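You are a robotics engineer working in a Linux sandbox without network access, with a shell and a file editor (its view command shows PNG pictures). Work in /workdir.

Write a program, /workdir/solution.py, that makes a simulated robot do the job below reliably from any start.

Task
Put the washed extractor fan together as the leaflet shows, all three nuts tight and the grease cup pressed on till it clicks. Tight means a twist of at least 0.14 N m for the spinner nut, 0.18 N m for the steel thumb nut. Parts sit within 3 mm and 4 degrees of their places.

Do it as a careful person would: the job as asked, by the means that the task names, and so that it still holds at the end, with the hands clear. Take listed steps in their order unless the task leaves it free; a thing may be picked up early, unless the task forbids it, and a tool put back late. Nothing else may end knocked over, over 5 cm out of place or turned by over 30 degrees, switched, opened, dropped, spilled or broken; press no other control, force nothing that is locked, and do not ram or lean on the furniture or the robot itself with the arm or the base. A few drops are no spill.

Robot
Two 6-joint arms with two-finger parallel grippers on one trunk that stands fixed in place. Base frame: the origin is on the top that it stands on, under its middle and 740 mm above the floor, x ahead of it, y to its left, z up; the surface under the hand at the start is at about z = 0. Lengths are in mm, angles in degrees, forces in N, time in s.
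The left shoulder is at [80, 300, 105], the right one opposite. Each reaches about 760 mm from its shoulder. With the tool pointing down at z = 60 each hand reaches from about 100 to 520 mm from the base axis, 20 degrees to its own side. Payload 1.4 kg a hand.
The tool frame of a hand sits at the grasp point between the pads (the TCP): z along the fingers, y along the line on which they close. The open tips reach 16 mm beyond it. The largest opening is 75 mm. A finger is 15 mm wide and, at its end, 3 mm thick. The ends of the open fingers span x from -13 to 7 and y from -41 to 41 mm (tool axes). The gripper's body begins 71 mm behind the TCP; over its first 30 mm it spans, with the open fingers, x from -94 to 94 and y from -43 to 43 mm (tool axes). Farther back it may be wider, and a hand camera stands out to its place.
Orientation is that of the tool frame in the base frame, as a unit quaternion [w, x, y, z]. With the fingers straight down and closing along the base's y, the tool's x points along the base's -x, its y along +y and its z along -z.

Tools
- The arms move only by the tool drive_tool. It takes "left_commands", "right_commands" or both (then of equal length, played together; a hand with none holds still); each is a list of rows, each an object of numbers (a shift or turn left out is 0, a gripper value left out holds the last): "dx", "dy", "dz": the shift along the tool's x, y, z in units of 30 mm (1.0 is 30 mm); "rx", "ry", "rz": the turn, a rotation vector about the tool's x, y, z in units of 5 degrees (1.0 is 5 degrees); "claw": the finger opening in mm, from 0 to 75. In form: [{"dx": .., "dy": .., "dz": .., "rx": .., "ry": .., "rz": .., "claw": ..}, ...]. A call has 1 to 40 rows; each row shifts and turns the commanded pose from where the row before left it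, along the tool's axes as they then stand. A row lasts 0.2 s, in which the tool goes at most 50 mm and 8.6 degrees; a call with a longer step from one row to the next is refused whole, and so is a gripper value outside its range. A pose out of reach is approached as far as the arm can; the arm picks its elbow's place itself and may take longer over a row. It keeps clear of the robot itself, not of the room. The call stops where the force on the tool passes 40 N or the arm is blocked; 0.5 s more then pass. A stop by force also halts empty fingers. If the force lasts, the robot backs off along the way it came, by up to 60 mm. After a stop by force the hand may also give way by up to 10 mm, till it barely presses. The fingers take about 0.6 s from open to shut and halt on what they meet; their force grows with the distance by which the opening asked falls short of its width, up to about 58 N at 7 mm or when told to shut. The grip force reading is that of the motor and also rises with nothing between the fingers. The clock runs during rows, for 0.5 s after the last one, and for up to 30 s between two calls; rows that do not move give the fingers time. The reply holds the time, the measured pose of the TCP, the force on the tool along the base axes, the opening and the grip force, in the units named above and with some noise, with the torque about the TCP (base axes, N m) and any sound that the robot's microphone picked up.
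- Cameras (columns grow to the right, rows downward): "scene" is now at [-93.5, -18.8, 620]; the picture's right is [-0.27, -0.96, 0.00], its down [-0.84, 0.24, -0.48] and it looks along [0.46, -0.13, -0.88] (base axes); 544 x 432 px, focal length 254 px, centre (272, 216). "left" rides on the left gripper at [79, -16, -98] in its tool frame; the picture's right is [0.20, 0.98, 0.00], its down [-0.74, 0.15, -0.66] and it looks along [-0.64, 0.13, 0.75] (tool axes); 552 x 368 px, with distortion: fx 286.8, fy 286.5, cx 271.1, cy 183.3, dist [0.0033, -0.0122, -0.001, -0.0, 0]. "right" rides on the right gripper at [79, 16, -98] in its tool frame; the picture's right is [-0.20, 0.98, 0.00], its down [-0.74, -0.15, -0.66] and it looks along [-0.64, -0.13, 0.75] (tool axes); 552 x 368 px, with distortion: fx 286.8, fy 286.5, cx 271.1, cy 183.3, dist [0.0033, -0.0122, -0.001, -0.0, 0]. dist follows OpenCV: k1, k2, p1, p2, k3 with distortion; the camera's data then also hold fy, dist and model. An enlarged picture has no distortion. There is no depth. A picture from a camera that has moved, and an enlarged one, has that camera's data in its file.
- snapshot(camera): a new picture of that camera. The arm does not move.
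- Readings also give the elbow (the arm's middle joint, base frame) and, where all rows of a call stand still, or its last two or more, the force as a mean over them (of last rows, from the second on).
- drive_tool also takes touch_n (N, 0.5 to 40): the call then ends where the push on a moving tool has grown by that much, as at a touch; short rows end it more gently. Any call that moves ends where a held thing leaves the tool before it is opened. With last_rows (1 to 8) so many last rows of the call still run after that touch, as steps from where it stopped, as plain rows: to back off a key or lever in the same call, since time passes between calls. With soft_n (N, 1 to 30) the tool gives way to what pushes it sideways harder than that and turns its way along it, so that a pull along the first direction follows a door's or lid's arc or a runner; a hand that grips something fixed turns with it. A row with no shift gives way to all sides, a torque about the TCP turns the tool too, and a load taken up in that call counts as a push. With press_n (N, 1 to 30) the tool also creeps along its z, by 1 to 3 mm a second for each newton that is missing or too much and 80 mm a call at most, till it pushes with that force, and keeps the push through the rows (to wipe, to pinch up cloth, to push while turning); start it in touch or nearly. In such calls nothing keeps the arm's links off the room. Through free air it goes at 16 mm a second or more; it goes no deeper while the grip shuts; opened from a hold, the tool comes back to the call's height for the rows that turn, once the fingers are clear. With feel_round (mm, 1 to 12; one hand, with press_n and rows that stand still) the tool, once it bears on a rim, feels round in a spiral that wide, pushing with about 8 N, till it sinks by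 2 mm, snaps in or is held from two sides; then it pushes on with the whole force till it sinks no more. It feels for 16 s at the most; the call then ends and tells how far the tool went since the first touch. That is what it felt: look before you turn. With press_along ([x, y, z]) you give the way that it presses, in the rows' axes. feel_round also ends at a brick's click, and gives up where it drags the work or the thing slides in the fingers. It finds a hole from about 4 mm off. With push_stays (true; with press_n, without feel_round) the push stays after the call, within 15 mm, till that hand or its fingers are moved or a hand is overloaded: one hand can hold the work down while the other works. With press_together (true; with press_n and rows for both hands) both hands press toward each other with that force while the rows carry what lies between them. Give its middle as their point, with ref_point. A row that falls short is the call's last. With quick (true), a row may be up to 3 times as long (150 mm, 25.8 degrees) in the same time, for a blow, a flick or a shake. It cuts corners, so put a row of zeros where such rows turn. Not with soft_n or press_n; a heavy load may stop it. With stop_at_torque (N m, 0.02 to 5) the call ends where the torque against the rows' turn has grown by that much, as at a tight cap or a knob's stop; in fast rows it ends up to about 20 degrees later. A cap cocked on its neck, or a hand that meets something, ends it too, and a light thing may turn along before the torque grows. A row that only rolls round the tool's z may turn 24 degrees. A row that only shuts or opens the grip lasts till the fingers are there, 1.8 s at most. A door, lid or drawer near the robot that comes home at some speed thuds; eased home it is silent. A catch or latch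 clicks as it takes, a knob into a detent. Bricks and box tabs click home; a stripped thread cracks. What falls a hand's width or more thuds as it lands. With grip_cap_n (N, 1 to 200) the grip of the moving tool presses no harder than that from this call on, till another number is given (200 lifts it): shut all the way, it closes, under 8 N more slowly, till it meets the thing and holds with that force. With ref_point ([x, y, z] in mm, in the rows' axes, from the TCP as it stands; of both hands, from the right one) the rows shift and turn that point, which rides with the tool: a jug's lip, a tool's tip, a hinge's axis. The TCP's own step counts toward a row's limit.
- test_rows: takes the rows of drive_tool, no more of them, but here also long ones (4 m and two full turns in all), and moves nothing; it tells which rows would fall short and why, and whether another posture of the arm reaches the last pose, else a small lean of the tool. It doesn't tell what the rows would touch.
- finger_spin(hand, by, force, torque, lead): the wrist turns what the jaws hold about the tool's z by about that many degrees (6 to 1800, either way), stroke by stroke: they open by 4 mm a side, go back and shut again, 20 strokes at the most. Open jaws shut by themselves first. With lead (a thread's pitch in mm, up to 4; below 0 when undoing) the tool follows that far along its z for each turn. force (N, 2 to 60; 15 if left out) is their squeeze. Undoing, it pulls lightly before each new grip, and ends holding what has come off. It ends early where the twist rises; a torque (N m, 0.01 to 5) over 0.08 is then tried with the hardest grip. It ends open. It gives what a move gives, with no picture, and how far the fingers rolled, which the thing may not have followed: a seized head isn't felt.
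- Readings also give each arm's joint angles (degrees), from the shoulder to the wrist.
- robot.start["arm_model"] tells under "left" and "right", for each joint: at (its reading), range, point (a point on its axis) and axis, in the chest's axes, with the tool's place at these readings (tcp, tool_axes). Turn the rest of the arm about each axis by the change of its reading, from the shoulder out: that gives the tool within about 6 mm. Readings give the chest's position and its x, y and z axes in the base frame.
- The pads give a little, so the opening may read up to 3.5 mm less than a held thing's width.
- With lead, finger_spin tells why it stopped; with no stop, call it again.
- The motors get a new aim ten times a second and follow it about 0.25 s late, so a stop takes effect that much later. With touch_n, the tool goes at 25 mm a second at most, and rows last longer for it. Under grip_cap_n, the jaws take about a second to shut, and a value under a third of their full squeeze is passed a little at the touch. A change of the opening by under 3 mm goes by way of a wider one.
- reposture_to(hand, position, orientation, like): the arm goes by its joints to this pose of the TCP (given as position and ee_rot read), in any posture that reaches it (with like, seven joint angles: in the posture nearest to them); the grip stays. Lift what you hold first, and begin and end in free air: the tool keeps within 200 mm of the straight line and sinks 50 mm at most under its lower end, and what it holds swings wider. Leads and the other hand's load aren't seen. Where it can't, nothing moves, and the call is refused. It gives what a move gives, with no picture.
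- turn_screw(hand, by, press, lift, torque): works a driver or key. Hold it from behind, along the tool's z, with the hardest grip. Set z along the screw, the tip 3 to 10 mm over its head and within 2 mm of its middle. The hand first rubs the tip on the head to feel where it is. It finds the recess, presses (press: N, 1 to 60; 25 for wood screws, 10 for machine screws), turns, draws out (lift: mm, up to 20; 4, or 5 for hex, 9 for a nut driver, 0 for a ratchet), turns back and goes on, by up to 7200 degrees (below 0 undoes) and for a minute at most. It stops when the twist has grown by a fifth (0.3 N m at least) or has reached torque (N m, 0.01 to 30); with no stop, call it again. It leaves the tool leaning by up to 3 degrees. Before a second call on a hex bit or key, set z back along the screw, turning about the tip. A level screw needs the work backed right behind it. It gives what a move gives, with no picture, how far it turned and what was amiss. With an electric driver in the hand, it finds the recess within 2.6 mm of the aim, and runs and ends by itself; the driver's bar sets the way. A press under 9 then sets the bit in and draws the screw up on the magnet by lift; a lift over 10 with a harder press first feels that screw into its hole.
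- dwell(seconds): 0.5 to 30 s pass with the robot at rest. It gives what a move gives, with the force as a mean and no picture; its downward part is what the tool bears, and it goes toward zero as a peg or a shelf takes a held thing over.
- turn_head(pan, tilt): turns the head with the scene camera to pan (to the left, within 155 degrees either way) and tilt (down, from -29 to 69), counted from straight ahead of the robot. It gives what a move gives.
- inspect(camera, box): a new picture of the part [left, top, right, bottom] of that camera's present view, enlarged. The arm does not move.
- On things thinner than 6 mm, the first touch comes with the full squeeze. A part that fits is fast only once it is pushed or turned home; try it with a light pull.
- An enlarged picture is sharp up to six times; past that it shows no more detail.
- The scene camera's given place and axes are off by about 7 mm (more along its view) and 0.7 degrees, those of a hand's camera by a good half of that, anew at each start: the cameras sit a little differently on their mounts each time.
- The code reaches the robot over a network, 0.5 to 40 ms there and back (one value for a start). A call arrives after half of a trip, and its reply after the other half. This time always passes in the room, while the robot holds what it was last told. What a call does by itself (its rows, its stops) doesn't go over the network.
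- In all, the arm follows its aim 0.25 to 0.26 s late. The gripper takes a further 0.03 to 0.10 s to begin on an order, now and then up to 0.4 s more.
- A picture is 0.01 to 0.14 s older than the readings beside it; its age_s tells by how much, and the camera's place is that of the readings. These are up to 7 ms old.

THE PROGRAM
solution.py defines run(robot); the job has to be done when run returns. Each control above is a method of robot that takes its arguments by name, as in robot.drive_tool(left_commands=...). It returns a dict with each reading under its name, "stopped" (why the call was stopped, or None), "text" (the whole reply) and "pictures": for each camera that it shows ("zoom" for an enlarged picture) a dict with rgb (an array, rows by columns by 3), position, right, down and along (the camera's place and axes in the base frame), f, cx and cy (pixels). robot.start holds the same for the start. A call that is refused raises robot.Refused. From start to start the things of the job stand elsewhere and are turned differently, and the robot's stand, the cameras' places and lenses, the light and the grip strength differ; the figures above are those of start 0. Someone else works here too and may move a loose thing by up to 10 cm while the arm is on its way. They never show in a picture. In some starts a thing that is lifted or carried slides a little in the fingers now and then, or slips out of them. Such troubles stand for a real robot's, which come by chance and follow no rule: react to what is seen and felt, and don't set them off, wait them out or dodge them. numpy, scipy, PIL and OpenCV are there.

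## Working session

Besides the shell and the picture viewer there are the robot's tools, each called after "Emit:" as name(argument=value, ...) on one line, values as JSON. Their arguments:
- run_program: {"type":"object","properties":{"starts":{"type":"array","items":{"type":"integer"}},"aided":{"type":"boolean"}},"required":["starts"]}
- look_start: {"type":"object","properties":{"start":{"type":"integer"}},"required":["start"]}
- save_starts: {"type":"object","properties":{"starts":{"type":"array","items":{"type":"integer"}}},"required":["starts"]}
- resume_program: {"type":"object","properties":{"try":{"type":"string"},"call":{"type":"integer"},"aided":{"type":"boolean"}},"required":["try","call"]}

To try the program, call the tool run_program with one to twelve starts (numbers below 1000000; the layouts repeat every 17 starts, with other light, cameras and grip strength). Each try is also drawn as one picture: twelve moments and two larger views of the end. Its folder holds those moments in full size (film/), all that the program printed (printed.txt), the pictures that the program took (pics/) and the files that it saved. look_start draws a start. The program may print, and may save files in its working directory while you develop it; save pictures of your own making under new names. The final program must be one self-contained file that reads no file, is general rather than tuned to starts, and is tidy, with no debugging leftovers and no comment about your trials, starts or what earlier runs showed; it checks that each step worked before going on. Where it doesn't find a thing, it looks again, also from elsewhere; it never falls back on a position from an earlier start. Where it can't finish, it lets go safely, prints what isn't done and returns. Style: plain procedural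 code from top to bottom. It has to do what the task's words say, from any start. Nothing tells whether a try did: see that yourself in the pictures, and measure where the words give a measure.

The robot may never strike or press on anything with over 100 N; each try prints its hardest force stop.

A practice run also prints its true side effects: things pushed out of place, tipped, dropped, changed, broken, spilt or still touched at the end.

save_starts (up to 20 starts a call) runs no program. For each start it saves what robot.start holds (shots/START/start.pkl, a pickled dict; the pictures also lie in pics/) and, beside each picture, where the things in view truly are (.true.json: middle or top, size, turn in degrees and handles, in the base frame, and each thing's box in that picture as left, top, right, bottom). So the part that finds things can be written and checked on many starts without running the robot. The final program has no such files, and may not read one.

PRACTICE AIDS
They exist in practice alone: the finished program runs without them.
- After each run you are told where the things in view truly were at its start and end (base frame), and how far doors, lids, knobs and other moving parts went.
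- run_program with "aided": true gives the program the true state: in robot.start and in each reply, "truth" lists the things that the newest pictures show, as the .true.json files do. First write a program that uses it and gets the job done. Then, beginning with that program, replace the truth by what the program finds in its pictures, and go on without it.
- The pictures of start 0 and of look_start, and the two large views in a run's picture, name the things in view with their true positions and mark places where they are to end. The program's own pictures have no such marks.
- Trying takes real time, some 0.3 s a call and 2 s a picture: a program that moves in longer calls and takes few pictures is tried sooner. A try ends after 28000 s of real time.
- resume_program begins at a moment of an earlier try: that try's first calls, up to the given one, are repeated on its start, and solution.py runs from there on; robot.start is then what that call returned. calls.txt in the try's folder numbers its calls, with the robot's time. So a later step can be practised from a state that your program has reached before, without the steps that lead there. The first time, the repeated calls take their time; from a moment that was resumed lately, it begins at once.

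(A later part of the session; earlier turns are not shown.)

```bash
cd /workdir; cat src/70_handle.py src/60_survey.py
```

```text
# ---------------------------------------------------------------- picking up and putting down

# how high the fingertips are on a part, and how wide it is there
GRASPS = {'spacer': (2.0, 24), 'wheel': (21.0, 40), 'spinner': (3.5, 30), 'cowl': (68.0, 3),
          'guard': (7.0, 44), 'thumb': (4.0, 26), 'cup': (14.0, 54)}
SEATS = {'spacer': shift(z=36), 'wheel': shift(z=46), 'spinner': shift(z=78), 'cowl': shift(z=12), 'guard': shift(z=102),
         'thumb 1': shift(STUD_X, 0, 107), 'thumb 2': shift(-STUD_X, 0, 107), 'cup': shift(z=107)}
# how far over its seat a part first meets what it goes on
ENTRY = {'spacer': 54, 'wheel': 44, 'spinner': 12, 'cowl': 86, 'guard': 18, 'thumb': 13, 'cup': 15}
# how far over its seat it comes to rest by itself
STOP = {'spinner': 6.5, 'thumb': 7.0, 'cup': 2.5}
LEANS = (10, 15, 5, 20, 25, 0, 30)


def seat_of(name):
    return S['at']['plate'] @ SEATS[name]


def way_out(name, place):
    """How far a part at this place must rise to be well clear of what it goes on."""
    x, y, rise = (inv(seat_of(name)) @ place)[:3, 3]
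    return max(22, (ENTRY[kind(name)] + 20 - rise) * (np.hypot(x, y) < 25))


def grasp_of(name, lean, side=1):
    """The pose of a part in the frame of the tool that holds it, leaning against its axis by so much."""
    if abs(lean) > 45:
        return shift(z=11) @ inv(pose(ry(-lean) @ DOWN, [0, 0, shape_of(name)['height'] / 2 + 2 * (kind(name) == 'thumb')]))
    height = GRASPS[kind(name)][0] + 6.3 * abs(np.sin(np.radians(lean)))
    return shift(*FINGER_TIP) @ inv(pose(ry(-lean) @ DOWN, [0, side * 80 * (name == 'cowl'), height]))


def sides_of(name):
    return (1, -1) if name == 'cowl' else (1,)


def wide_for(name, spare):
    return min(75.0, GRASPS[kind(name)][1] + 2 * spare)


def failures(hand, T, turn=360.0):
    """How often this hand has failed to pick something up at about this place, turned by at most so much from pose T."""
    return sum(who == hand and norm(T[:2, 3] - F[:2, 3]) < 90 and norm(turn_of(inv(F) @ T)) < turn for who, F in S['failed grasps'])


def ease(hand, T, name, spare, rise):
    """How well the open hand can be at pose T, and so far above it; below zero it cannot."""
    q, width = joints_for(hand, T), wide_for(name, spare)
    high = q if leeway(q) < 2.5 else joints_for(hand, shift(z=rise) @ T)
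    reach = min(leeway(q), leeway(high))
    if reach < 2.5:
        return reach - 100
    fingers = apply(T, finger_points(width))
    room = min(gap(fingers + 8 * UP, skip=[name], ground=False) - 2, gap(apply(T, HAND_BODY), skip=[name]) - 6,
               (min(self_gap(hand, q, width), self_gap(hand, high, width)) - 6) / 2)
    if room < 0 or gap(fingers, skip=[name]) < -0.5:
        return min(room, 0) - 1
    return (1 + min(reach, 10) / 10 + min(room, 8) / 6 - abs(q[5]) / 300 - abs(q[4]) / 200) * 0.7 ** failures(hand, T, 18)


def best_turn(hand, name, place, grip, turns, spare, rise, shown=0.0):
    """Of the tool poses that hold a part at place, turned about its axis, the easiest, and how easy it is.

    shown is the worth of a view between the fingers for the scene camera."""
    def worth(T):
        easy = ease(hand, T, name, spare, rise)
        across = abs(unit((S['scene'] - T)[:2, 3]) @ T[:2, 1])
        return easy * (1 - shown * np.clip(across / 0.4 - 1, 0, 1))

    tools = [place @ pose(rz(turn)) @ inv(grip) for turn in turns]
    return max(((worth(T), T) for T in tools), key=lambda option: option[0])


def best_offer(hand, name, grip):
    turns = (0, 180) if name == 'guard' else range(0, 360, 10)
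    return best_turn(hand, name, seat_of(name), grip, turns, 5, ENTRY[kind(name)] + 10, 0.15 * (kind(name) in SMALL))


def plan_grasp(hand, name, place):
    """How easy it is to take a part at this place so that the hand can also fit it, and the tool pose for that."""
    best = (0, None)
    for rank, lean in enumerate(LEANS):
        for side, spin in itertools.product(sides_of(name), range(0, 180, 10) if name == 'guard' else (0,)):
            grip = grasp_of(name, lean, side) @ pose(rz(spin))
            putting = best_offer(hand, name, grip)[0] * 0.96 ** rank
            if putting > best[0]:
                taking, T = best_turn(hand, name, place, grip, (0, 180) if name == 'guard' else range(0, 360, 10), 9, 12)
                best = max(best, (min(taking * 1.2 * 0.96 ** rank, putting), T), key=lambda option: option[0])
    return best


def sight(hand, name, reach):
    """Finds a resting part anew with the hand's camera."""
    T = S['at'][name]
    picture = photo(hand, apply(T, hull(name)), reach + 6)
    fit = match(picture, name, middle(name, T), reach, T, S['scene view'].get(name))
    dbg('sight', name, fit, dbg_truth(name)); dbg_show('sight' + name, picture, name, fit[3])  #DBG
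    if fit[0] < 0.58 or fit[1] < 0.25:
        S['not there'].append(S['at'].pop(name)[:3, 3])
        raise RuntimeError('the %s is not where it was' % name)
    S['at'][name], S['hand view'][name] = fit[3], picture
    return fit[3]


def grips(hand, name):
    """Whether the shut fingers stand as far apart as they do on this part."""
    return opening(hand) > 1 and abs(opening(hand) + 1.2 - GRASPS[kind(name)][1]) < 4


def check_hold(hand):
    """Measures how the part sits in the fingers, in which it may have slid or swung."""
    name, pad, eye = S['held'][hand], shift(z=10), inv(S['mount'][hand])
    demand(grips(hand, name), 'the %s has left the fingers' % name)
    shape, old = shape_of(name), S['grip'][hand]
    picture = photo(hand, apply(tool_now(hand) @ old, hull(name)), 14)
    moved = lambda x: pad @ step(x) @ inv(pad) @ old
    slips = [np.array([x, 0, z, 0, pitch, 0.0]) for x, z, pitch in grid(range(-9, 10, 3), range(-3, 13, 3), range(-24, 25, 4))]
    slips.sort(key=lambda x: -slide(picture, shape, eye @ moved(x), 0, blur=5).max())
    fits, sigma = [], [2, 0.5, 2, 4 if name == 'cowl' else 1.5, 3, 2]
    for slip in [np.zeros(6)] + slips[:3]:
        x, marks = align([(picture, shape, lambda x: eye @ moved(slip + x))], sigma, 3, rounds=9)
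        fits.append((marks[0][2].mean() * (1 if slip.any() else 1.15), marks[0][0], slip + x))
    _, found, slip = max(fits, key=lambda fit: fit[0])
    dbg('hold', name, slip, found, [f[0] for f in fits], opening(hand), dbg_truth(name)); dbg_show('hold' + name, picture, name, tool_now(hand) @ moved(slip))  #DBG
    demand(found >= 0.5, 'the %s is not held as it should be' % name)
    S['grip'][hand] = moved(slip)


def pick(hand, name, tool):
    """Takes hold of a part with the tool at about this pose, and lifts it."""
    planned = S['at'][name]
    S['failed grasps'].append((hand, tool))
    depth = apply(planned, hull(name))[:, 2].max() - apply(tool, FINGER_TIP)[2]
    hover(hand, tool, depth + 35, wide_for(name, 9))
    for rise, reach in ((depth + 6, 18), (3, 5)):
        seen = sight(hand, name, reach)
        spin = wrap(heading((inv(planned) @ seen)[:3, 0]), 180) if name == 'guard' else 0
        upright = np.eye(3) if kind(name) in SMALL and tilt_of(seen) < 8 else swing(planned[:3, 2], seen[:3, 2])
        goal = pose(upright @ rz(spin), middle(name, seen)) @ shift(*-middle(name, planned)) @ tool
        if tilt_of(seen, planned[:3, 2]) > 14 or gap(apply(goal, carried_points(hand)) + 6 * UP, skip=[name], ground=False) < -2:
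            S['not there'].append(planned[:3, 3])
            raise RuntimeError('the %s lies otherwise than it seemed' % name)
        glide(hand, raised(hand, goal, rise), 10 if reach > 5 else 6)
    settle(hand, goal, within=0.8)
    dbg('grasp', name, apply(inv(goal) @ tool_now(hand), FINGER_TIP) - FINGER_TIP, S['read'][hand + '_wrist_force'], S['q'][hand])  #DBG
    set_claw(hand, 0)
    if not grips(hand, name):
        S['not there'].append(S['at'][name][:3, 3])
        raise RuntimeError('the fingers missed the %s' % name)
    grip = inv(tool_now(hand)) @ S['at'].pop(name)
    del S['hand view'][name]
    between = middle(name, inv(tool) @ planned)[1] - middle(name, grip)[1]
    S['held'][hand], S['grip'][hand] = name, shift(y=between) @ grip
    lift(hand, way_out(name, planned))
    check_hold(hand)
    S['failed grasps'].pop()
    S['not there'].clear()


def let_go(hand, place):
    """Opens the fingers, leaves the part at place and draws the hand up clear of it."""
    name, T = S['held'][hand], tool_now(hand)
    S['held'][hand], S['at'][name] = None, place
    lean_on(hand, 0)
    set_claw(hand, wide_for(name, 6))
    lift(hand, max(apply(place, hull(name))[:, 2].max() - apply(T, FINGER_TIP)[2], 0) + 16)


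def lower_till_it_rests(hand, T, spare):
    """Lowers the tool to pose T, and on by up to so many mm, till it stays behind its aim because the part is borne."""
    glide(hand, shift(z=2) @ T, 5)
    for depth in np.arange(1.5, spare + 1, 2.5):
        glide(hand, shift(z=-depth) @ T, 2)
        if (apply(tool_now(hand), FINGER_TIP) - apply(T, FINGER_TIP))[2] + depth > 1.8:
            break


def room_for(name, points):
    plate = box_gap(apply(inv(S['at']['plate']), points), (-115, -100, -20), (115, 100, 20)).min()
    return min(gap(points + 5 * UP, skip=[name], ground=False), plate)


def free_spots(name, hand, near):
    """Places on flat ground in the hand's reach where a part would stand clear, the handiest first."""
    radius, spots = 85 if name == 'guard' else shape_of(name)['radius'], []
    rim = np.vstack([ring(r, 0, 20) for r in np.linspace(0, radius, 2 + int(radius / 25))])
    fitter = arm_base(nearest_hands(seat_of(name)[:3, 3])[0])
    for point in grid(np.arange(60, 500, 20), np.arange(-560, 561, 20), (0,)):
        beyond = abs(apply(inv(S['board']), point)[:2]) - [160, 450]
        point[2] = BOARD_TOP * (beyond[0] < 0)
        flat = beyond[1] < -25 and (beyond[0] < -25 or radius + 12 < beyond[0] < 110)
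        if flat and 150 < norm(point - arm_base(hand)) < 540 + 60 * (name == 'cowl'):
            room = min(room_for(name, rim + point), 45)
            if room > 10:
                spots.append((abs(norm(point - fitter) - 300) + 0.3 * norm(point - near) - 3 * room, point))
    return [point for _, point in sorted(spots, key=lambda spot: spot[0])]


def landings(hand, name, grip, spots):
    """Tool poses that set a part, so held, down on these spots as upright as the wrist can get it."""
    lean = np.degrees(np.arctan2(grip[0, 2], -grip[2, 2]))
    up = ry(-np.clip(lean, -34, 36)) @ -UP if abs(lean) > 36 else grip[:3, 2]
    low = (apply(grip, hull(name)) @ up).min()
    centre = middle(name, grip)
    sole = pose(swing(UP, up), centre + up * (low - centre @ up))
    for spot in spots:
        turns = [turn for turn in range(0, 360, 10) if name != 'guard'
                 or room_for(name, apply(pose(rz(turn), spot) @ inv(sole) @ grip, hull(name))) > 8]
        easy, tool = best_turn(hand, name, shift(*spot), sole, turns, 6, 25) if turns else (0, None)
        if easy > 0:
            yield tool


def move_nearer(name, least):
    """Sets a part that lies awkwardly on a better spot, if a grasp of more than the least ease can do that."""
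    place, fitters = S['at'][name], nearest_hands(seat_of(name)[:3, 3])
    tilt, rise, grasps = tilt_of(place), way_out(name, place) - 10, []
    for hand, lean, side in itertools.product(fitters, range(-180, 180, 5), sides_of(name)):
        for higher in (0, 2.5, 5)[:1 if tilt < 15 else 3] if abs(abs(lean) - tilt) < 42 else ():
            easy, T = best_turn(hand, name, shift(z=higher) @ place, grasp_of(name, lean, side), range(0, 360, 10), 9, rise)
            if easy > least:
                awkward = max(abs(lean - 5) - 20, 0) / 8 + higher / 4 + failures(hand, place) / 2
                grasps.append((easy + (hand == fitters[0]) - awkward, hand, T))
                break
    spots = {hand: free_spots(name, hand, place[:3, 3])[:60] for hand in fitters}
    for _, hand, T in sorted(grasps, key=lambda option: -option[0])[:12]:
        for tool in itertools.islice(landings(hand, name, inv(T) @ place, spots[hand]), 12):
            landed = tool @ inv(T) @ place
            if tilt_of(landed) > 15 or plan_grasp(fitters[0], name, landed)[0] > least:
                dbg('move', name, hand, inv(T) @ place, landed)  #DBG
                pick(hand, name, T)
                put_down(hand, sorted(spots[hand], key=lambda spot: norm(spot - middle(name, landed))))
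                return True
    return False


def put_down(hand, spots):
    """Puts the held part down on the first of these spots that will do."""
    name = S['held'][hand]
    tool = next(landings(hand, name, S['grip'][hand], spots), None)
    demand(tool is not None, 'there is no place to put the %s down' % name)
    hover(hand, tool, 22)
    lower_till_it_rests(hand, tool, 9)
    dbg('put down', name, tool @ S['grip'][hand])  #DBG
    let_go(hand, tool @ S['grip'][hand])


# ---------------------------------------------------------------- finding the things

BY_SIZE = ('cowl', 'guard', 'wheel', 'cup', 'spacer', 'spinner', 'thumb 1', 'thumb 2')


def panorama():
    """The scene camera's view of the table, pieced together from enlarged pictures."""
    height, width = S['start']['pictures']['scene']['rgb'].shape[:2]
    boxes = [[[i * width // 4, j * height // 4, (i + 1) * width // 4, (j + 1) * height // 4] for i in range(4)] for j in range(3)]
    tiles = [[add_gradients(dict(act('inspect', camera='scene', box=box)['pictures']['zoom'])) for box in row] for row in boxes]
    first = tiles[0][0]
    axes = Rotation.from_matrix(np.stack([first[axis] for axis in ('right', 'down', 'along')], 1))
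    S.setdefault('scene', pose(axes.as_matrix(), first['position']))
    picture = dict(first, pose=S['scene'], camera='scene', grain=np.median([tile['grain'] for row in tiles for tile in row]))
    for layer in ('rgb', 'gx', 'gy'):
        picture[layer] = np.vstack([np.hstack([tile.pop(layer) for tile in row]) for row in tiles])
    picture['mask'] = mask_robot(picture)
    dbg_panorama(picture)  #DBG
    return picture


def table_grid(pitch, z):
    return np.stack(np.meshgrid(np.arange(-80.0, 760, pitch), np.arange(-780.0, 780, pitch), [z]), -1)[:, :, 0]


def sweep(picture, shape, places):
    """How well a shape's circles and lines match the picture, with the shape at each of these places."""
    points, ways, _ = outline(dict(shape, walls=()), UP, shape['radius'] / 4)
    eye, (f, cx, cy) = inv(picture['pose']), np.float32([picture['f'], picture['cx'], picture['cy']])
    field = edge_field(picture, max(1.5, round(0.55 * norm(places[0, 1] - places[0, 0]) * f / picture['pose'][2, 3])))
    X, Y, Z = cv2.split(np.float32(apply(eye, places)))
    score = 0
    for point, way in zip(np.float32(points @ eye[:3, :3].T), np.float32(ways @ eye[:3, :3].T)):
        depth = np.maximum(Z + point[2], 5)
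        x, y = (X + point[0]) / depth, (Y + point[1]) / depth
        a, b = way[1] - y * way[2], x * way[2] - way[0]
        A, B = cv2.split(cv2.remap(field, x * f + cx, y * f + cy, cv2.INTER_NEAREST))
        score += (A * (a * a - b * b) + B * (2 * a * b)) / (a * a + b * b + 1e-6)
    return score / (1000 * len(points))


def peaks(score, places, apart):
    """The places at which the score is highest within so many steps, the best first."""
    top = (score >= cv2.dilate(score, np.ones((2 * apart + 1, 2 * apart + 1), np.uint8))) & (score > 0.01)
    return places[top][np.argsort(-score[top])][:400]


def find_board(picture):
    places = table_grid(4, BOARD_TOP)
    red, green, blue = np.moveaxis(sample(picture['rgb'], project(picture, places)).astype(np.float32), -1, 0)
    bluish = np.float32((blue > 1.2 * red + 3) & (blue > green))
    options = []
    for yaw in range(-20, 21):
        x, y = np.meshgrid(np.arange(-320, 321, 4), np.arange(-480, 481, 4))
        inside = (abs(np.stack([x, y], -1) @ rz(yaw)[:2, :2]) < [160, 450]).all(-1)
        score = cv2.filter2D(bluish, -1, np.float32(inside / inside.sum()), borderType=cv2.BORDER_CONSTANT)
        options.append((score.max(), pose(rz(yaw), places.reshape(-1, 3)[score.argmax()] * [1, 1, 0])))
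    share, S['board'] = max(options, key=lambda option: option[0])
    dbg('board', share, S['board'])  #DBG
    demand(share > 0.3, 'the board is not found')


def find_plate(picture):
    """Finds the plate roughly: its middle by the rings that show on it, then its turn by its outline."""
    top = next((name for name in ('guard', 'cowl') if name in S['fitted']), 'plate')
    foot = 0 if top == 'plate' else SEATS[top][2, 3]
    rings = dict(radius=60, circles=[(0, 0, r, z + foot) for x, _, r, z in SHAPES[top]['circles'] if x == 0 and r > 15])
    places, eye, options = table_grid(3, BOARD_TOP), inv(picture['pose']), []
    for place, yaw in itertools.product(peaks(sweep(picture, rings, places), places, 8)[:4], range(0, 360, 3)):
        M = eye @ pose(rz(yaw), place)
        score = slide(picture, SHAPES['plate'], M, 8, [(cover(name), M @ SEATS[name]) for name in S['fitted']], 3)
        options.append((score.max(), pose(rz(yaw), at_height(picture, project(picture, place) + best_shift(score), BOARD_TOP))))
    demand(options, 'the plate is not found')
    return max(options, key=lambda option: option[0])[1]


def level(picture, plate):
    """Corrects the scene camera's pose so that the board lies flat on the table, and places the plate on it."""
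    board, eye = S['board'], picture['pose']
    close = photo('scene', apply(plate, hull('plate')), 15)
    layers = [(picture, SHAPES['board'], lambda x: inv(eye @ step(x[:6])) @ board @ step(x[6:12]))]
    layers += [(p, SHAPES['plate'], lambda x: inv(eye @ step(x[:6])) @ plate @ step(x[12:18])) for p in (picture, close)]
    x, marks = align(layers, [6, 6, 10, 0.7, 0.7, 0.7, 15, 15, 0.01, 0.01, 0.01, 2, 15, 15, 0.5, 1, 1, 3], 10, rounds=12)
    dbg('level', x, marks[:3]); dbg_draw('level', layers[2:3], x)  #DBG
    demand(min(marks[0][0], marks[2][0]) > 0.45, 'the plate is not found')
    S['scene'] = picture['pose'] = eye @ step(x[:6])
    S['board'], S['at']['plate'] = board @ step(x[6:12]), plate @ step(x[12:18])


def find_leaflet(picture):
    """Finds the leaflet, which leans back behind the board, so that the hands keep off it."""
    places, options = table_grid(6, 0), []
    for yaw in range(-9, 10, 3):
        T = pose(S['board'][:3, :3] @ rz(yaw - 90) @ rx(60))
        score = sweep(picture, dict(radius=120, lines=apply(T, SHAPES['leaflet']['lines'])), places)
        score *= apply(inv(S['board']), places)[..., 0] > 120
        options.append((score.max(), shift(*places.reshape(-1, 3)[score.argmax()]) @ T))
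    S['at']['leaflet'] = max(options, key=lambda option: option[0])[1]
    dbg('leaflet', [o[0] for o in options], S['at']['leaflet'], dbg_truth('leaflet'))  #DBG


def plate_fit(picture, plate, spread):
    """The marks and the pose of the plate, with what is fitted on it, within about so many mm of a pose."""
    at = lambda x: inv(picture['pose']) @ plate @ step(x)
    layers = [(picture, SHAPES['plate'], at)] + scenery(picture, ['plate'] + S['fitted'])
    layers += [(picture, cover(name), lambda x, name=name: at(x) @ SEATS[name]) for name in S['fitted']]
    x, marks = align(layers, spread * np.array([1, 1, 0.02, 0.1, 0.1, 0.5]), spread, rounds=8)
    return *marks[0][:2], marks[0][2].mean(), plate @ step(x)


def follow_plate(whole=None):
    """Brings the plate's place up to date, with a view of the whole table however far it has gone; gives how far it has."""
    old = new = S['at']['plate']
    picture = whole or photo('scene', apply(old, hull('plate')), 20)
    still, best = plate_fit(picture, old, 0.02), plate_fit(picture, old, 5)
    if whole and max(still[0], best[0]) < 0.7:
        best = max(best, plate_fit(picture, find_plate(picture), 8), key=lambda fit: fit[2])
    if best[0] > 0.6 and best[2] > 1.15 * max(still[2], 0) + 40:
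        dbg('plate', still[:3], best[:3], inv(old) @ best[3], dbg_truth('plate'))  #DBG
        new = best[3] @ pose(rz(180 * ((inv(old) @ best[3])[0, 0] < 0)))
    elif still[0] < 0.45 and still[1] > 0.1:
        raise RuntimeError('the plate is not where it was')
    for name in ['plate'] + S['fitted']:
        S['at'][name] = new @ inv(old) @ S['at'][name]
    return norm(apply(new, hull('plate')) - apply(old, hull('plate'))).max()


def thumbnail(picture):
    return np.log(cv2.GaussianBlur(picture['rgb'].astype(np.float32), (0, 0), 2)[::2, ::2] + 20)


def only_new(picture):
    """A panorama with none but the edges that have come since all parts were last accounted for."""
    change = thumbnail(picture) - S['earlier'][1]
    height, width = change.shape[:2]
    tiles = change.reshape(3, height // 3, 4, width // 4, 3)
    new = abs(tiles - np.median(tiles, (1, 3), keepdims=True)).max(-1).reshape(height, width) > 0.1
    new = cv2.resize(cv2.dilate(np.uint8(new), np.ones((5, 5), np.uint8)), None, fx=2, fy=2)[..., None]
    kept = {key: picture[key] for key in ('rgb', 'mask', 'grain', 'pose', 'camera', 'f', 'cx', 'cy')}
    return dict(kept, gx=picture['gx'] * new, gy=picture['gy'] * new)


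def likely_places(picture, name, apart):
    """Where the middle of a part may be seen, judged by its circles and its colour; the likeliest first."""
    shape, pitch = round_edges(name), 4 if name in ('cowl', 'guard') else 2
    places = table_grid(pitch, BOARD_TOP / 2)
    points = peaks(sweep(picture, dict(shape, radius=min(shape['radius'], 40)), places), places, int(apart / pitch))
    points = points + UP * shape['height'] / 2
    return points[has_colour(picture, name, points)]


def doubts(T):
    """How often a hand has found nothing, or something else, at about this place."""
    return sum(norm(T[:3, 3] - point) < 20 for point in S['not there'])


def search(picture, name):
    """Looks for a loose part all over a picture, and harder where something has changed; gives its pose or None."""
    radius, eye, fits = shape_of(name)['radius'], picture['pose'][:3, 3], []
    settled = lambda least: any(plain(fit) and fit[2] > least and not doubts(fit[3]) for fit in fits)
    points = likely_places(picture, name, 3 + radius / 7)
    for point in points[~covered(points, eye, name)][:8]:
        if not settled(0.6):
            fits.append(match(picture, name, point, 18 if name == 'cowl' else 6, aslant=False))
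            dbg('  try', name, point, fits[-1])  #DBG
    if 'hint' in picture and not settled(0.5):
        fits.append(match(picture, name, picture['hint'], 15 + radius / 2))
        dbg('  hint', name, picture['hint'], fits[-1]); dbg_show('hint' + name, picture, name, fits[-1][3])  #DBG
    if 'changes' in picture and not settled(0.5):
        new, top = only_new(picture), ground_under(S['at']['plate'][:3, 3])
        for point in likely_places(new, name, radius)[:3]:
            high = at_height(picture, project(picture, point), top + shape_of(name)['height'] / 2)
            point = high if ground_under(high) == top else point
            found, share, proof, T = match(new, name, point, 12 + radius / 2)
            fits.append((found, share, proof + 0.15, T))
            dbg('  new', name, point, fits[-1])  #DBG
            if all(norm(point - other) > 20 for other in picture['changes']):
                picture['changes'].append(point)
    fits = [fit for fit in fits if sure(picture, name, fit) and doubts(fit[3]) < 2]
    return max(fits, key=lambda fit: fit[2] - 0.2 * doubts(fit[3]), default=[None])[-1]


def review(picture, wanted):
    """Checks the loose parts' places against a picture, and looks for the wanted ones and those that have gone."""
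    loose = [name for name in BY_SIZE if name not in S['fitted'] and name not in S['held'].values()]
    gone = []
    for name in [name for name in loose if name in S['at'] and picture['camera'] == 'scene']:
        fit = refined(picture, name, slid_over_table(picture, name, S['at'][name], 8)[1], 2.5)
        if sure(picture, name, fit):
            S['at'][name] = fit[3]
        elif visible(picture, shape_of(name), inv(picture['pose']) @ S['at'][name], covers(picture, name))[-1] > 0.6:
            dbg('gone', name, fit)  #DBG
            gone.append(name)
            del S['at'][name]
    for name in [name for name in loose if name not in S['at'] and name in (*wanted, *gone)]:
        T = search(picture, name)
        dbg('found', name, T, dbg_truth(name))  #DBG
        if T is not None:
            S['at'][name] = T
            S['hand view'].pop(name, None)


def other_views(hints):
    """Pictures of what the parked arms hide; then, from the hands, close ones of the hints and wide ones of the whole work place."""
    try:
        for hand in SIDE:
            follow(hand, [STRETCHED[hand]], 40)
        picture = panorama()
    finally:
        for hand in SIDE:
            follow(hand, [PARKED[hand]], 40)
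    yield picture
    targets = [*hints, *apply(S['at']['plate'], ring(130, 0, 4)),
               *(arm_base(hand) + [60, 90 * side, 0] for hand, side in SIDE.items()),
               *apply(S['board'], grid((-130, 130), (-450, -225, 0, 225, 450), (0,)))]
    for count, target in enumerate(targets if S['calibration'] else ()):
        hand = nearest_hands(target)[0]
        for q in view_postures(hand, target, 2):
            travel(hand, q)
            set_claw(hand, 75)
            if count < len(hints):
                yield dict(photo(hand, target, 45), hint=target)
                yield dict(photo(hand, target, 130), hint=target)
            else:
                yield photo(hand, target, 160)


def survey(*wanted):
    """Brings the places of the plate and the loose parts up to date, and looks from elsewhere for wanted ones that do not show."""
    for hand in SIDE:
        park(hand)
    picture, known = panorama(), set(S['at'])
    if 'plate' not in S['at']:
        find_board(picture)
        level(picture, find_plate(picture))
        find_leaflet(picture)
    follow_plate(picture)
    if S['earlier'][1] is not None:
        picture['changes'] = []
    for view in itertools.chain([picture], other_views(picture.get('changes', []))):
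        review(view, wanted)
        if all(name in S['at'] for name in wanted):
            if wanted and S['earlier'][0] != len(S['fitted']) and known <= set(S['at']):
                S['earlier'] = len(S['fitted']), thumbnail(picture)
            return
    S['not there'].clear()


def locate(name):
    """The pose of a loose part, after a close look at how it lies."""
    survey(name)
    demand(name in S['at'], 'the %s is not found' % name)
    T = S['at'][name]
    picture = S['scene view'][name] = photo('scene', apply(T, hull(name)), 20)
    fit = match(picture, name, middle(name, T), 6, T, S['hand view'].get(name))
    dbg('locate', name, fit, dbg_truth(name)); dbg_show('locate' + name, picture, name, fit[3])  #DBG
    S['at'][name] = grounded(picture, name, fit[3] if sure(picture, name, fit) else T)
    return S['at'][name]
```

```bash
cd /workdir; cat src/dbg.py src/x_nut.py src/x_res.py src/x_drop.py src/x_full.py; ls runs | tail -30; ls runs/033_start131; tail -5 runs/033_start131/calls.txt; cat runs/033_start131/printed.txt
```

```text
import pickle, time, os
np.set_printoptions(precision=2, suppress=True, linewidth=220)
_D = dict(n=0, k=0, truth={}, t0=time.time(), log=None, quiet=False)
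def _fmt(a):
    if isinstance(a, (float, np.floating)): return '%.2f' % a
    if isinstance(a, (list, tuple)): return '(' + ' '.join(_fmt(b) for b in a) + ')'
    if isinstance(a, np.ndarray) and a.shape == (4, 4): return 'P%s z%s h%.1f' % (a[:3, 3], a[:3, 2].round(3).tolist(), heading(a[:3, 0]))
    return str(a)
def dbg(*a):
    if _D['quiet']: return
    if _D['log'] is None: _D['log'] = open('log.txt', 'w')
    print('[%d %.0fs]' % (_D['n'], S.get('read', {}).get('time_s', 0)), *[_fmt(x) for x in a], file=_D['log'], flush=True)
def dbg_call(name, arguments, reply):
    _D['n'] += 1
    if reply.get('truth'): _D['last_truth'] = reply['truth']
    known = ('time_s', 'left_', 'right_', 'chest', 'head pan', 'left joints', 'right joints')
    extra = [l for l in reply['text'].split('\n') if not l.startswith(known)]
    if name not in ('inspect', 'snapshot') and (extra or reply['stopped']) and not (name == 'test_rows' and 'short' not in reply['text']):
        dbg('   !', name, reply['stopped'], extra)
def dbg_truth(word):
    return [(t['centre'], t['yaw'], t['tilt']) for t in _D.get('last_truth', []) if {'thumb': 'steel'}.get(kind(word), word) in t['name']]
def dbg_image(layers, x):
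    ims = []
    poses = [l[2](x) for l in layers]
    for p in {id(l[0]): l[0] for l in layers}.values():
        im = p['rgb'].copy(); im[p['mask']] = im[p['mask']] * 0.7 + np.array([60, 0, 0])
        for i, (pic, shape, place) in enumerate(layers):
            if pic is not p or ('circles' not in shape and 'lines' not in shape): continue
            others = [(o[1], N) for j, (o, N) in enumerate(zip(layers, poses)) if j != i and o[0] is p]
            for u, v in np.rint(visible(p, shape, poses[i], others)[1]).astype(int):
                im[v, u] = (0, 255, 0) if shape is not SHAPES['plate'] else (255, 0, 255)
        ims.append(im)
    H = max(i.shape[0] for i in ims)
    return np.hstack([np.pad(i, ((0, H - i.shape[0]), (0, 0), (0, 0))) for i in ims[:3]])
def dbg_draw(tag, layers, x):
    if _D['quiet']: return
    os.makedirs('dbg', exist_ok=True); _D['k'] += 1
    cv2.imwrite('dbg/%04d_%d_%s.jpg' % (_D['n'], _D['k'], tag.replace(' ', '')), dbg_image(layers, x)[..., ::-1], [cv2.IMWRITE_JPEG_QUALITY, 93, cv2.IMWRITE_JPEG_SAMPLING_FACTOR, cv2.IMWRITE_JPEG_SAMPLING_FACTOR_444])
def dbg_save(tag):
    os.makedirs('state', exist_ok=True)
    dbg('SAVE', tag, 'real %.0f cpu %.0f rss %.0f' % (time.time() - _D['t0'], time.process_time(), __import__('resource').getrusage(0).ru_maxrss / 1024))
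    pickle.dump(({k: v for k, v in S.items() if k not in ('robot',)} | {'scene view': {}, 'hand view': {}, 'earlier': S['earlier'] if tag == 'trouble' and _D.get('troubles', 0) < 9 or tag.startswith('fetched') and 0 else (None, None)}, _D['n']), open('state/%d.pkl' % _D['n'], 'wb'))
def dbg_load(robot, path):
    s, n = pickle.load(open(path, 'rb')); S.update(s); S['robot'] = robot; 'hands' in S and S.setdefault('calibration', {h: S['errors'][h].copy() for h in S['hands']}); _D['n'] = n
    take_readings(robot.start)


def dbg_panorama(picture):
    if _D.get('pano'): return
    _D['pano'] = 1
    p = {k: v for k, v in picture.items() if k not in ('gx', 'gy')}; p['rgb'] = cv2.imencode('.png', p['rgb'])[1]; p['mask'] = cv2.imencode('.png', p['mask'].astype(np.uint8))[1]
    pickle.dump((p, S['start'].get('truth'), _D.get('last_truth')), open('pano.pkl', 'wb'))
def dbg_show(tag, picture, name, T):
    dbg_draw(tag, [(picture, shape_of(name), seen_at(picture, T))] + scenery(picture, [name]), None)
def dbg_state(hand, name):
    r = S['read']
    dbg('   at', on_seat(hand, name), 'F', np.array(r[hand + '_wrist_force']), 'M', np.array(r[hand + '_wrist_torque']), 'w', opening(hand), 'T', dbg_truth(name), dbg_truth('plate'))
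import traceback
class _Stuck(BaseException): pass
def dbg_trouble(e):
    tb = traceback.extract_tb(e.__traceback__)
    dbg('TROUBLE', repr(e), ' > '.join('%s:%d' % (f.name, f.lineno) for f in tb[1:]))
    _D['troubles'] = _D.get('troubles', 0) + 1
    try:
        ims = [S['robot'].snapshot(camera=c)['pictures'][c]['rgb'][:368] for c in ['scene'] + [h for h in SIDE if not S['parked'][h]]]
        _D['n'] += len(ims)
        os.makedirs('dbg', exist_ok=True); cv2.imwrite('dbg/%04d_trouble.jpg' % _D['n'], np.hstack(ims)[..., ::-1])
    except Exception as x: dbg('no picture', x)
    dbg_save('trouble')
    if _D['troubles'] >= _D.get('max_troubles', 8): raise _Stuck('too many troubles')
def dbg_nut(hand, name):
    if not _D.get('watch nuts'): return ''
    photo(hand, seat_of(name)[:3, 3], 60)
    t = min(dbg_truth(name), key=lambda t: norm(t[0] - seat_of(name)[:3, 3]), default=None)
    return 'NUT', t and (t[0][2], t[1]), [p[1] for p in dbg_truth('plate')]
def dbg_resume(robot):
    import glob
    found = []
    for log in sorted(glob.glob('/workdir/runs/*/log.txt'))[::-1]:
        for l in open(log):
            if ' SAVE ' in l and abs(float(l.split()[1][:-2]) - robot.start['time_s']) < 6:
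                path = log[:-7] + 'state/%s.pkl' % l.split()[0][1:]
                s = pickle.load(open(path, 'rb'))[0]
                found.append((sum(norm(np.subtract(s['read'][h + '_position'], robot.start[h + '_position'])) for h in SIDE) + abs(s['read']['time_s'] - robot.start['time_s']), path))
    d, path = min(found)
    dbg_load(robot, path); dbg('resumed', path, d)


_tighten = tighten
def tighten(hand, name, room):
    ok = _tighten(hand, name, room)
    if ok:
        lean_on(hand, 0); first = tool_now(hand)
        for turn in np.arange(0.7, 9, 0.7):
            follow(hand, [joints_for(hand, seat_of(name) @ pose(rz(turn)) @ inv(seat_of(name)) @ first)], rest=2)
            dbg('   loosen', turn, turn_of(tool_now(hand) @ inv(first))[2], twist_of(hand), dbg_nut(hand, name))
    return ok
def run(robot):
    dbg_resume(robot); _D['watch nuts'] = True
    screw_down(S['fitted'][-1])


def run(robot):
    try:
        dbg_resume(robot); S.setdefault('earlier', (None, None)); S.setdefault('not there', []); _D['max_troubles'] = 5
        for name in ORDER[len(S['fitted']):][:1]:
            persist(10, install, name)
    except (Exception, _Stuck):
        dbg('CRASH', traceback.format_exc()); print('CRASH')
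    dbg('END real %.0f' % (time.time() - _D['t0']))


# practice only: lets each part go once during its carry, to exercise the recovery
_D['max_troubles'] = 40; _D['dropped'] = set(); _D['row limit'] = 12
_act, _trouble = act, dbg_trouble
def act(name, **arguments):
    stack = [f.name for f in traceback.extract_stack()]
    hand = next((h for h in SIDE if h + '_commands' in arguments), None)
    if hand and 'offer' in stack and 'travel' in stack and S['held'][hand] and S['held'][hand] not in _D['dropped']:
        rng = _D.setdefault('rng', np.random.default_rng(int(abs(S['scene'][0, 3]) * 1e4)))
        _D['dropped'].add(S['held'][hand])
        rows = arguments[hand + '_commands']; k = int(rng.integers(1, min(len(rows), _D['row limit']) + 1))
        dbg('INJECT', S['held'][hand], k, len(rows))
        rows = rows[:k + 1]; rows[k - 1]['claw'] = min(75, opening(hand) + 12)
        _act(name, **{hand + '_commands': rows})
        return dict(_act(name, **{hand + '_commands': [{'claw': 0}]}), stopped='injected drop')
    return _act(name, **arguments)
def dbg_trouble(e):
    _trouble(e)
    n = _D['per part', len(S['fitted'])] = _D.get(('per part', len(S['fitted'])), 0) + 1 + ('not found' in str(e))
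    if n >= 6: raise _Stuck('stuck')
_run = run
def run(robot):
    try: _run(robot)
    except (Exception, _Stuck):
        dbg('CRASH', traceback.format_exc()); print('CRASH')
    dbg('END real %.0f' % (time.time() - _D['t0']))
031_start109
031_start111
031_start114
031_start117
031_start89
031_start91
031_start93
031_start98
032_start119
032_start120
032_start121
032_start122
032_start123
032_start124
032_start125
032_start126
032_start127
032_start128
032_start129
032_start130
033_start131
033_start132
033_start133
033_start134
033_start135
033_start136
033_start137
033_start138
033_start139
033_start140
calls.txt
film
film.png
pics
printed.txt
solution.py
907 1132.6 s drive_tool
908 1133.3 s drive_tool
909 1134.5 s drive_tool
910 1136.4 s drive_tool
911 1141.1 s drive_tool
Fitted: spacer.
Mishap: the wheel is not where it was.
Fitted: wheel.
Fitted: spinner.
Fitted: cowl.
Fitted: guard.
Fitted: thumb 1.
Fitted: thumb 2.
Fitted: cup.
The fan is put together.
```

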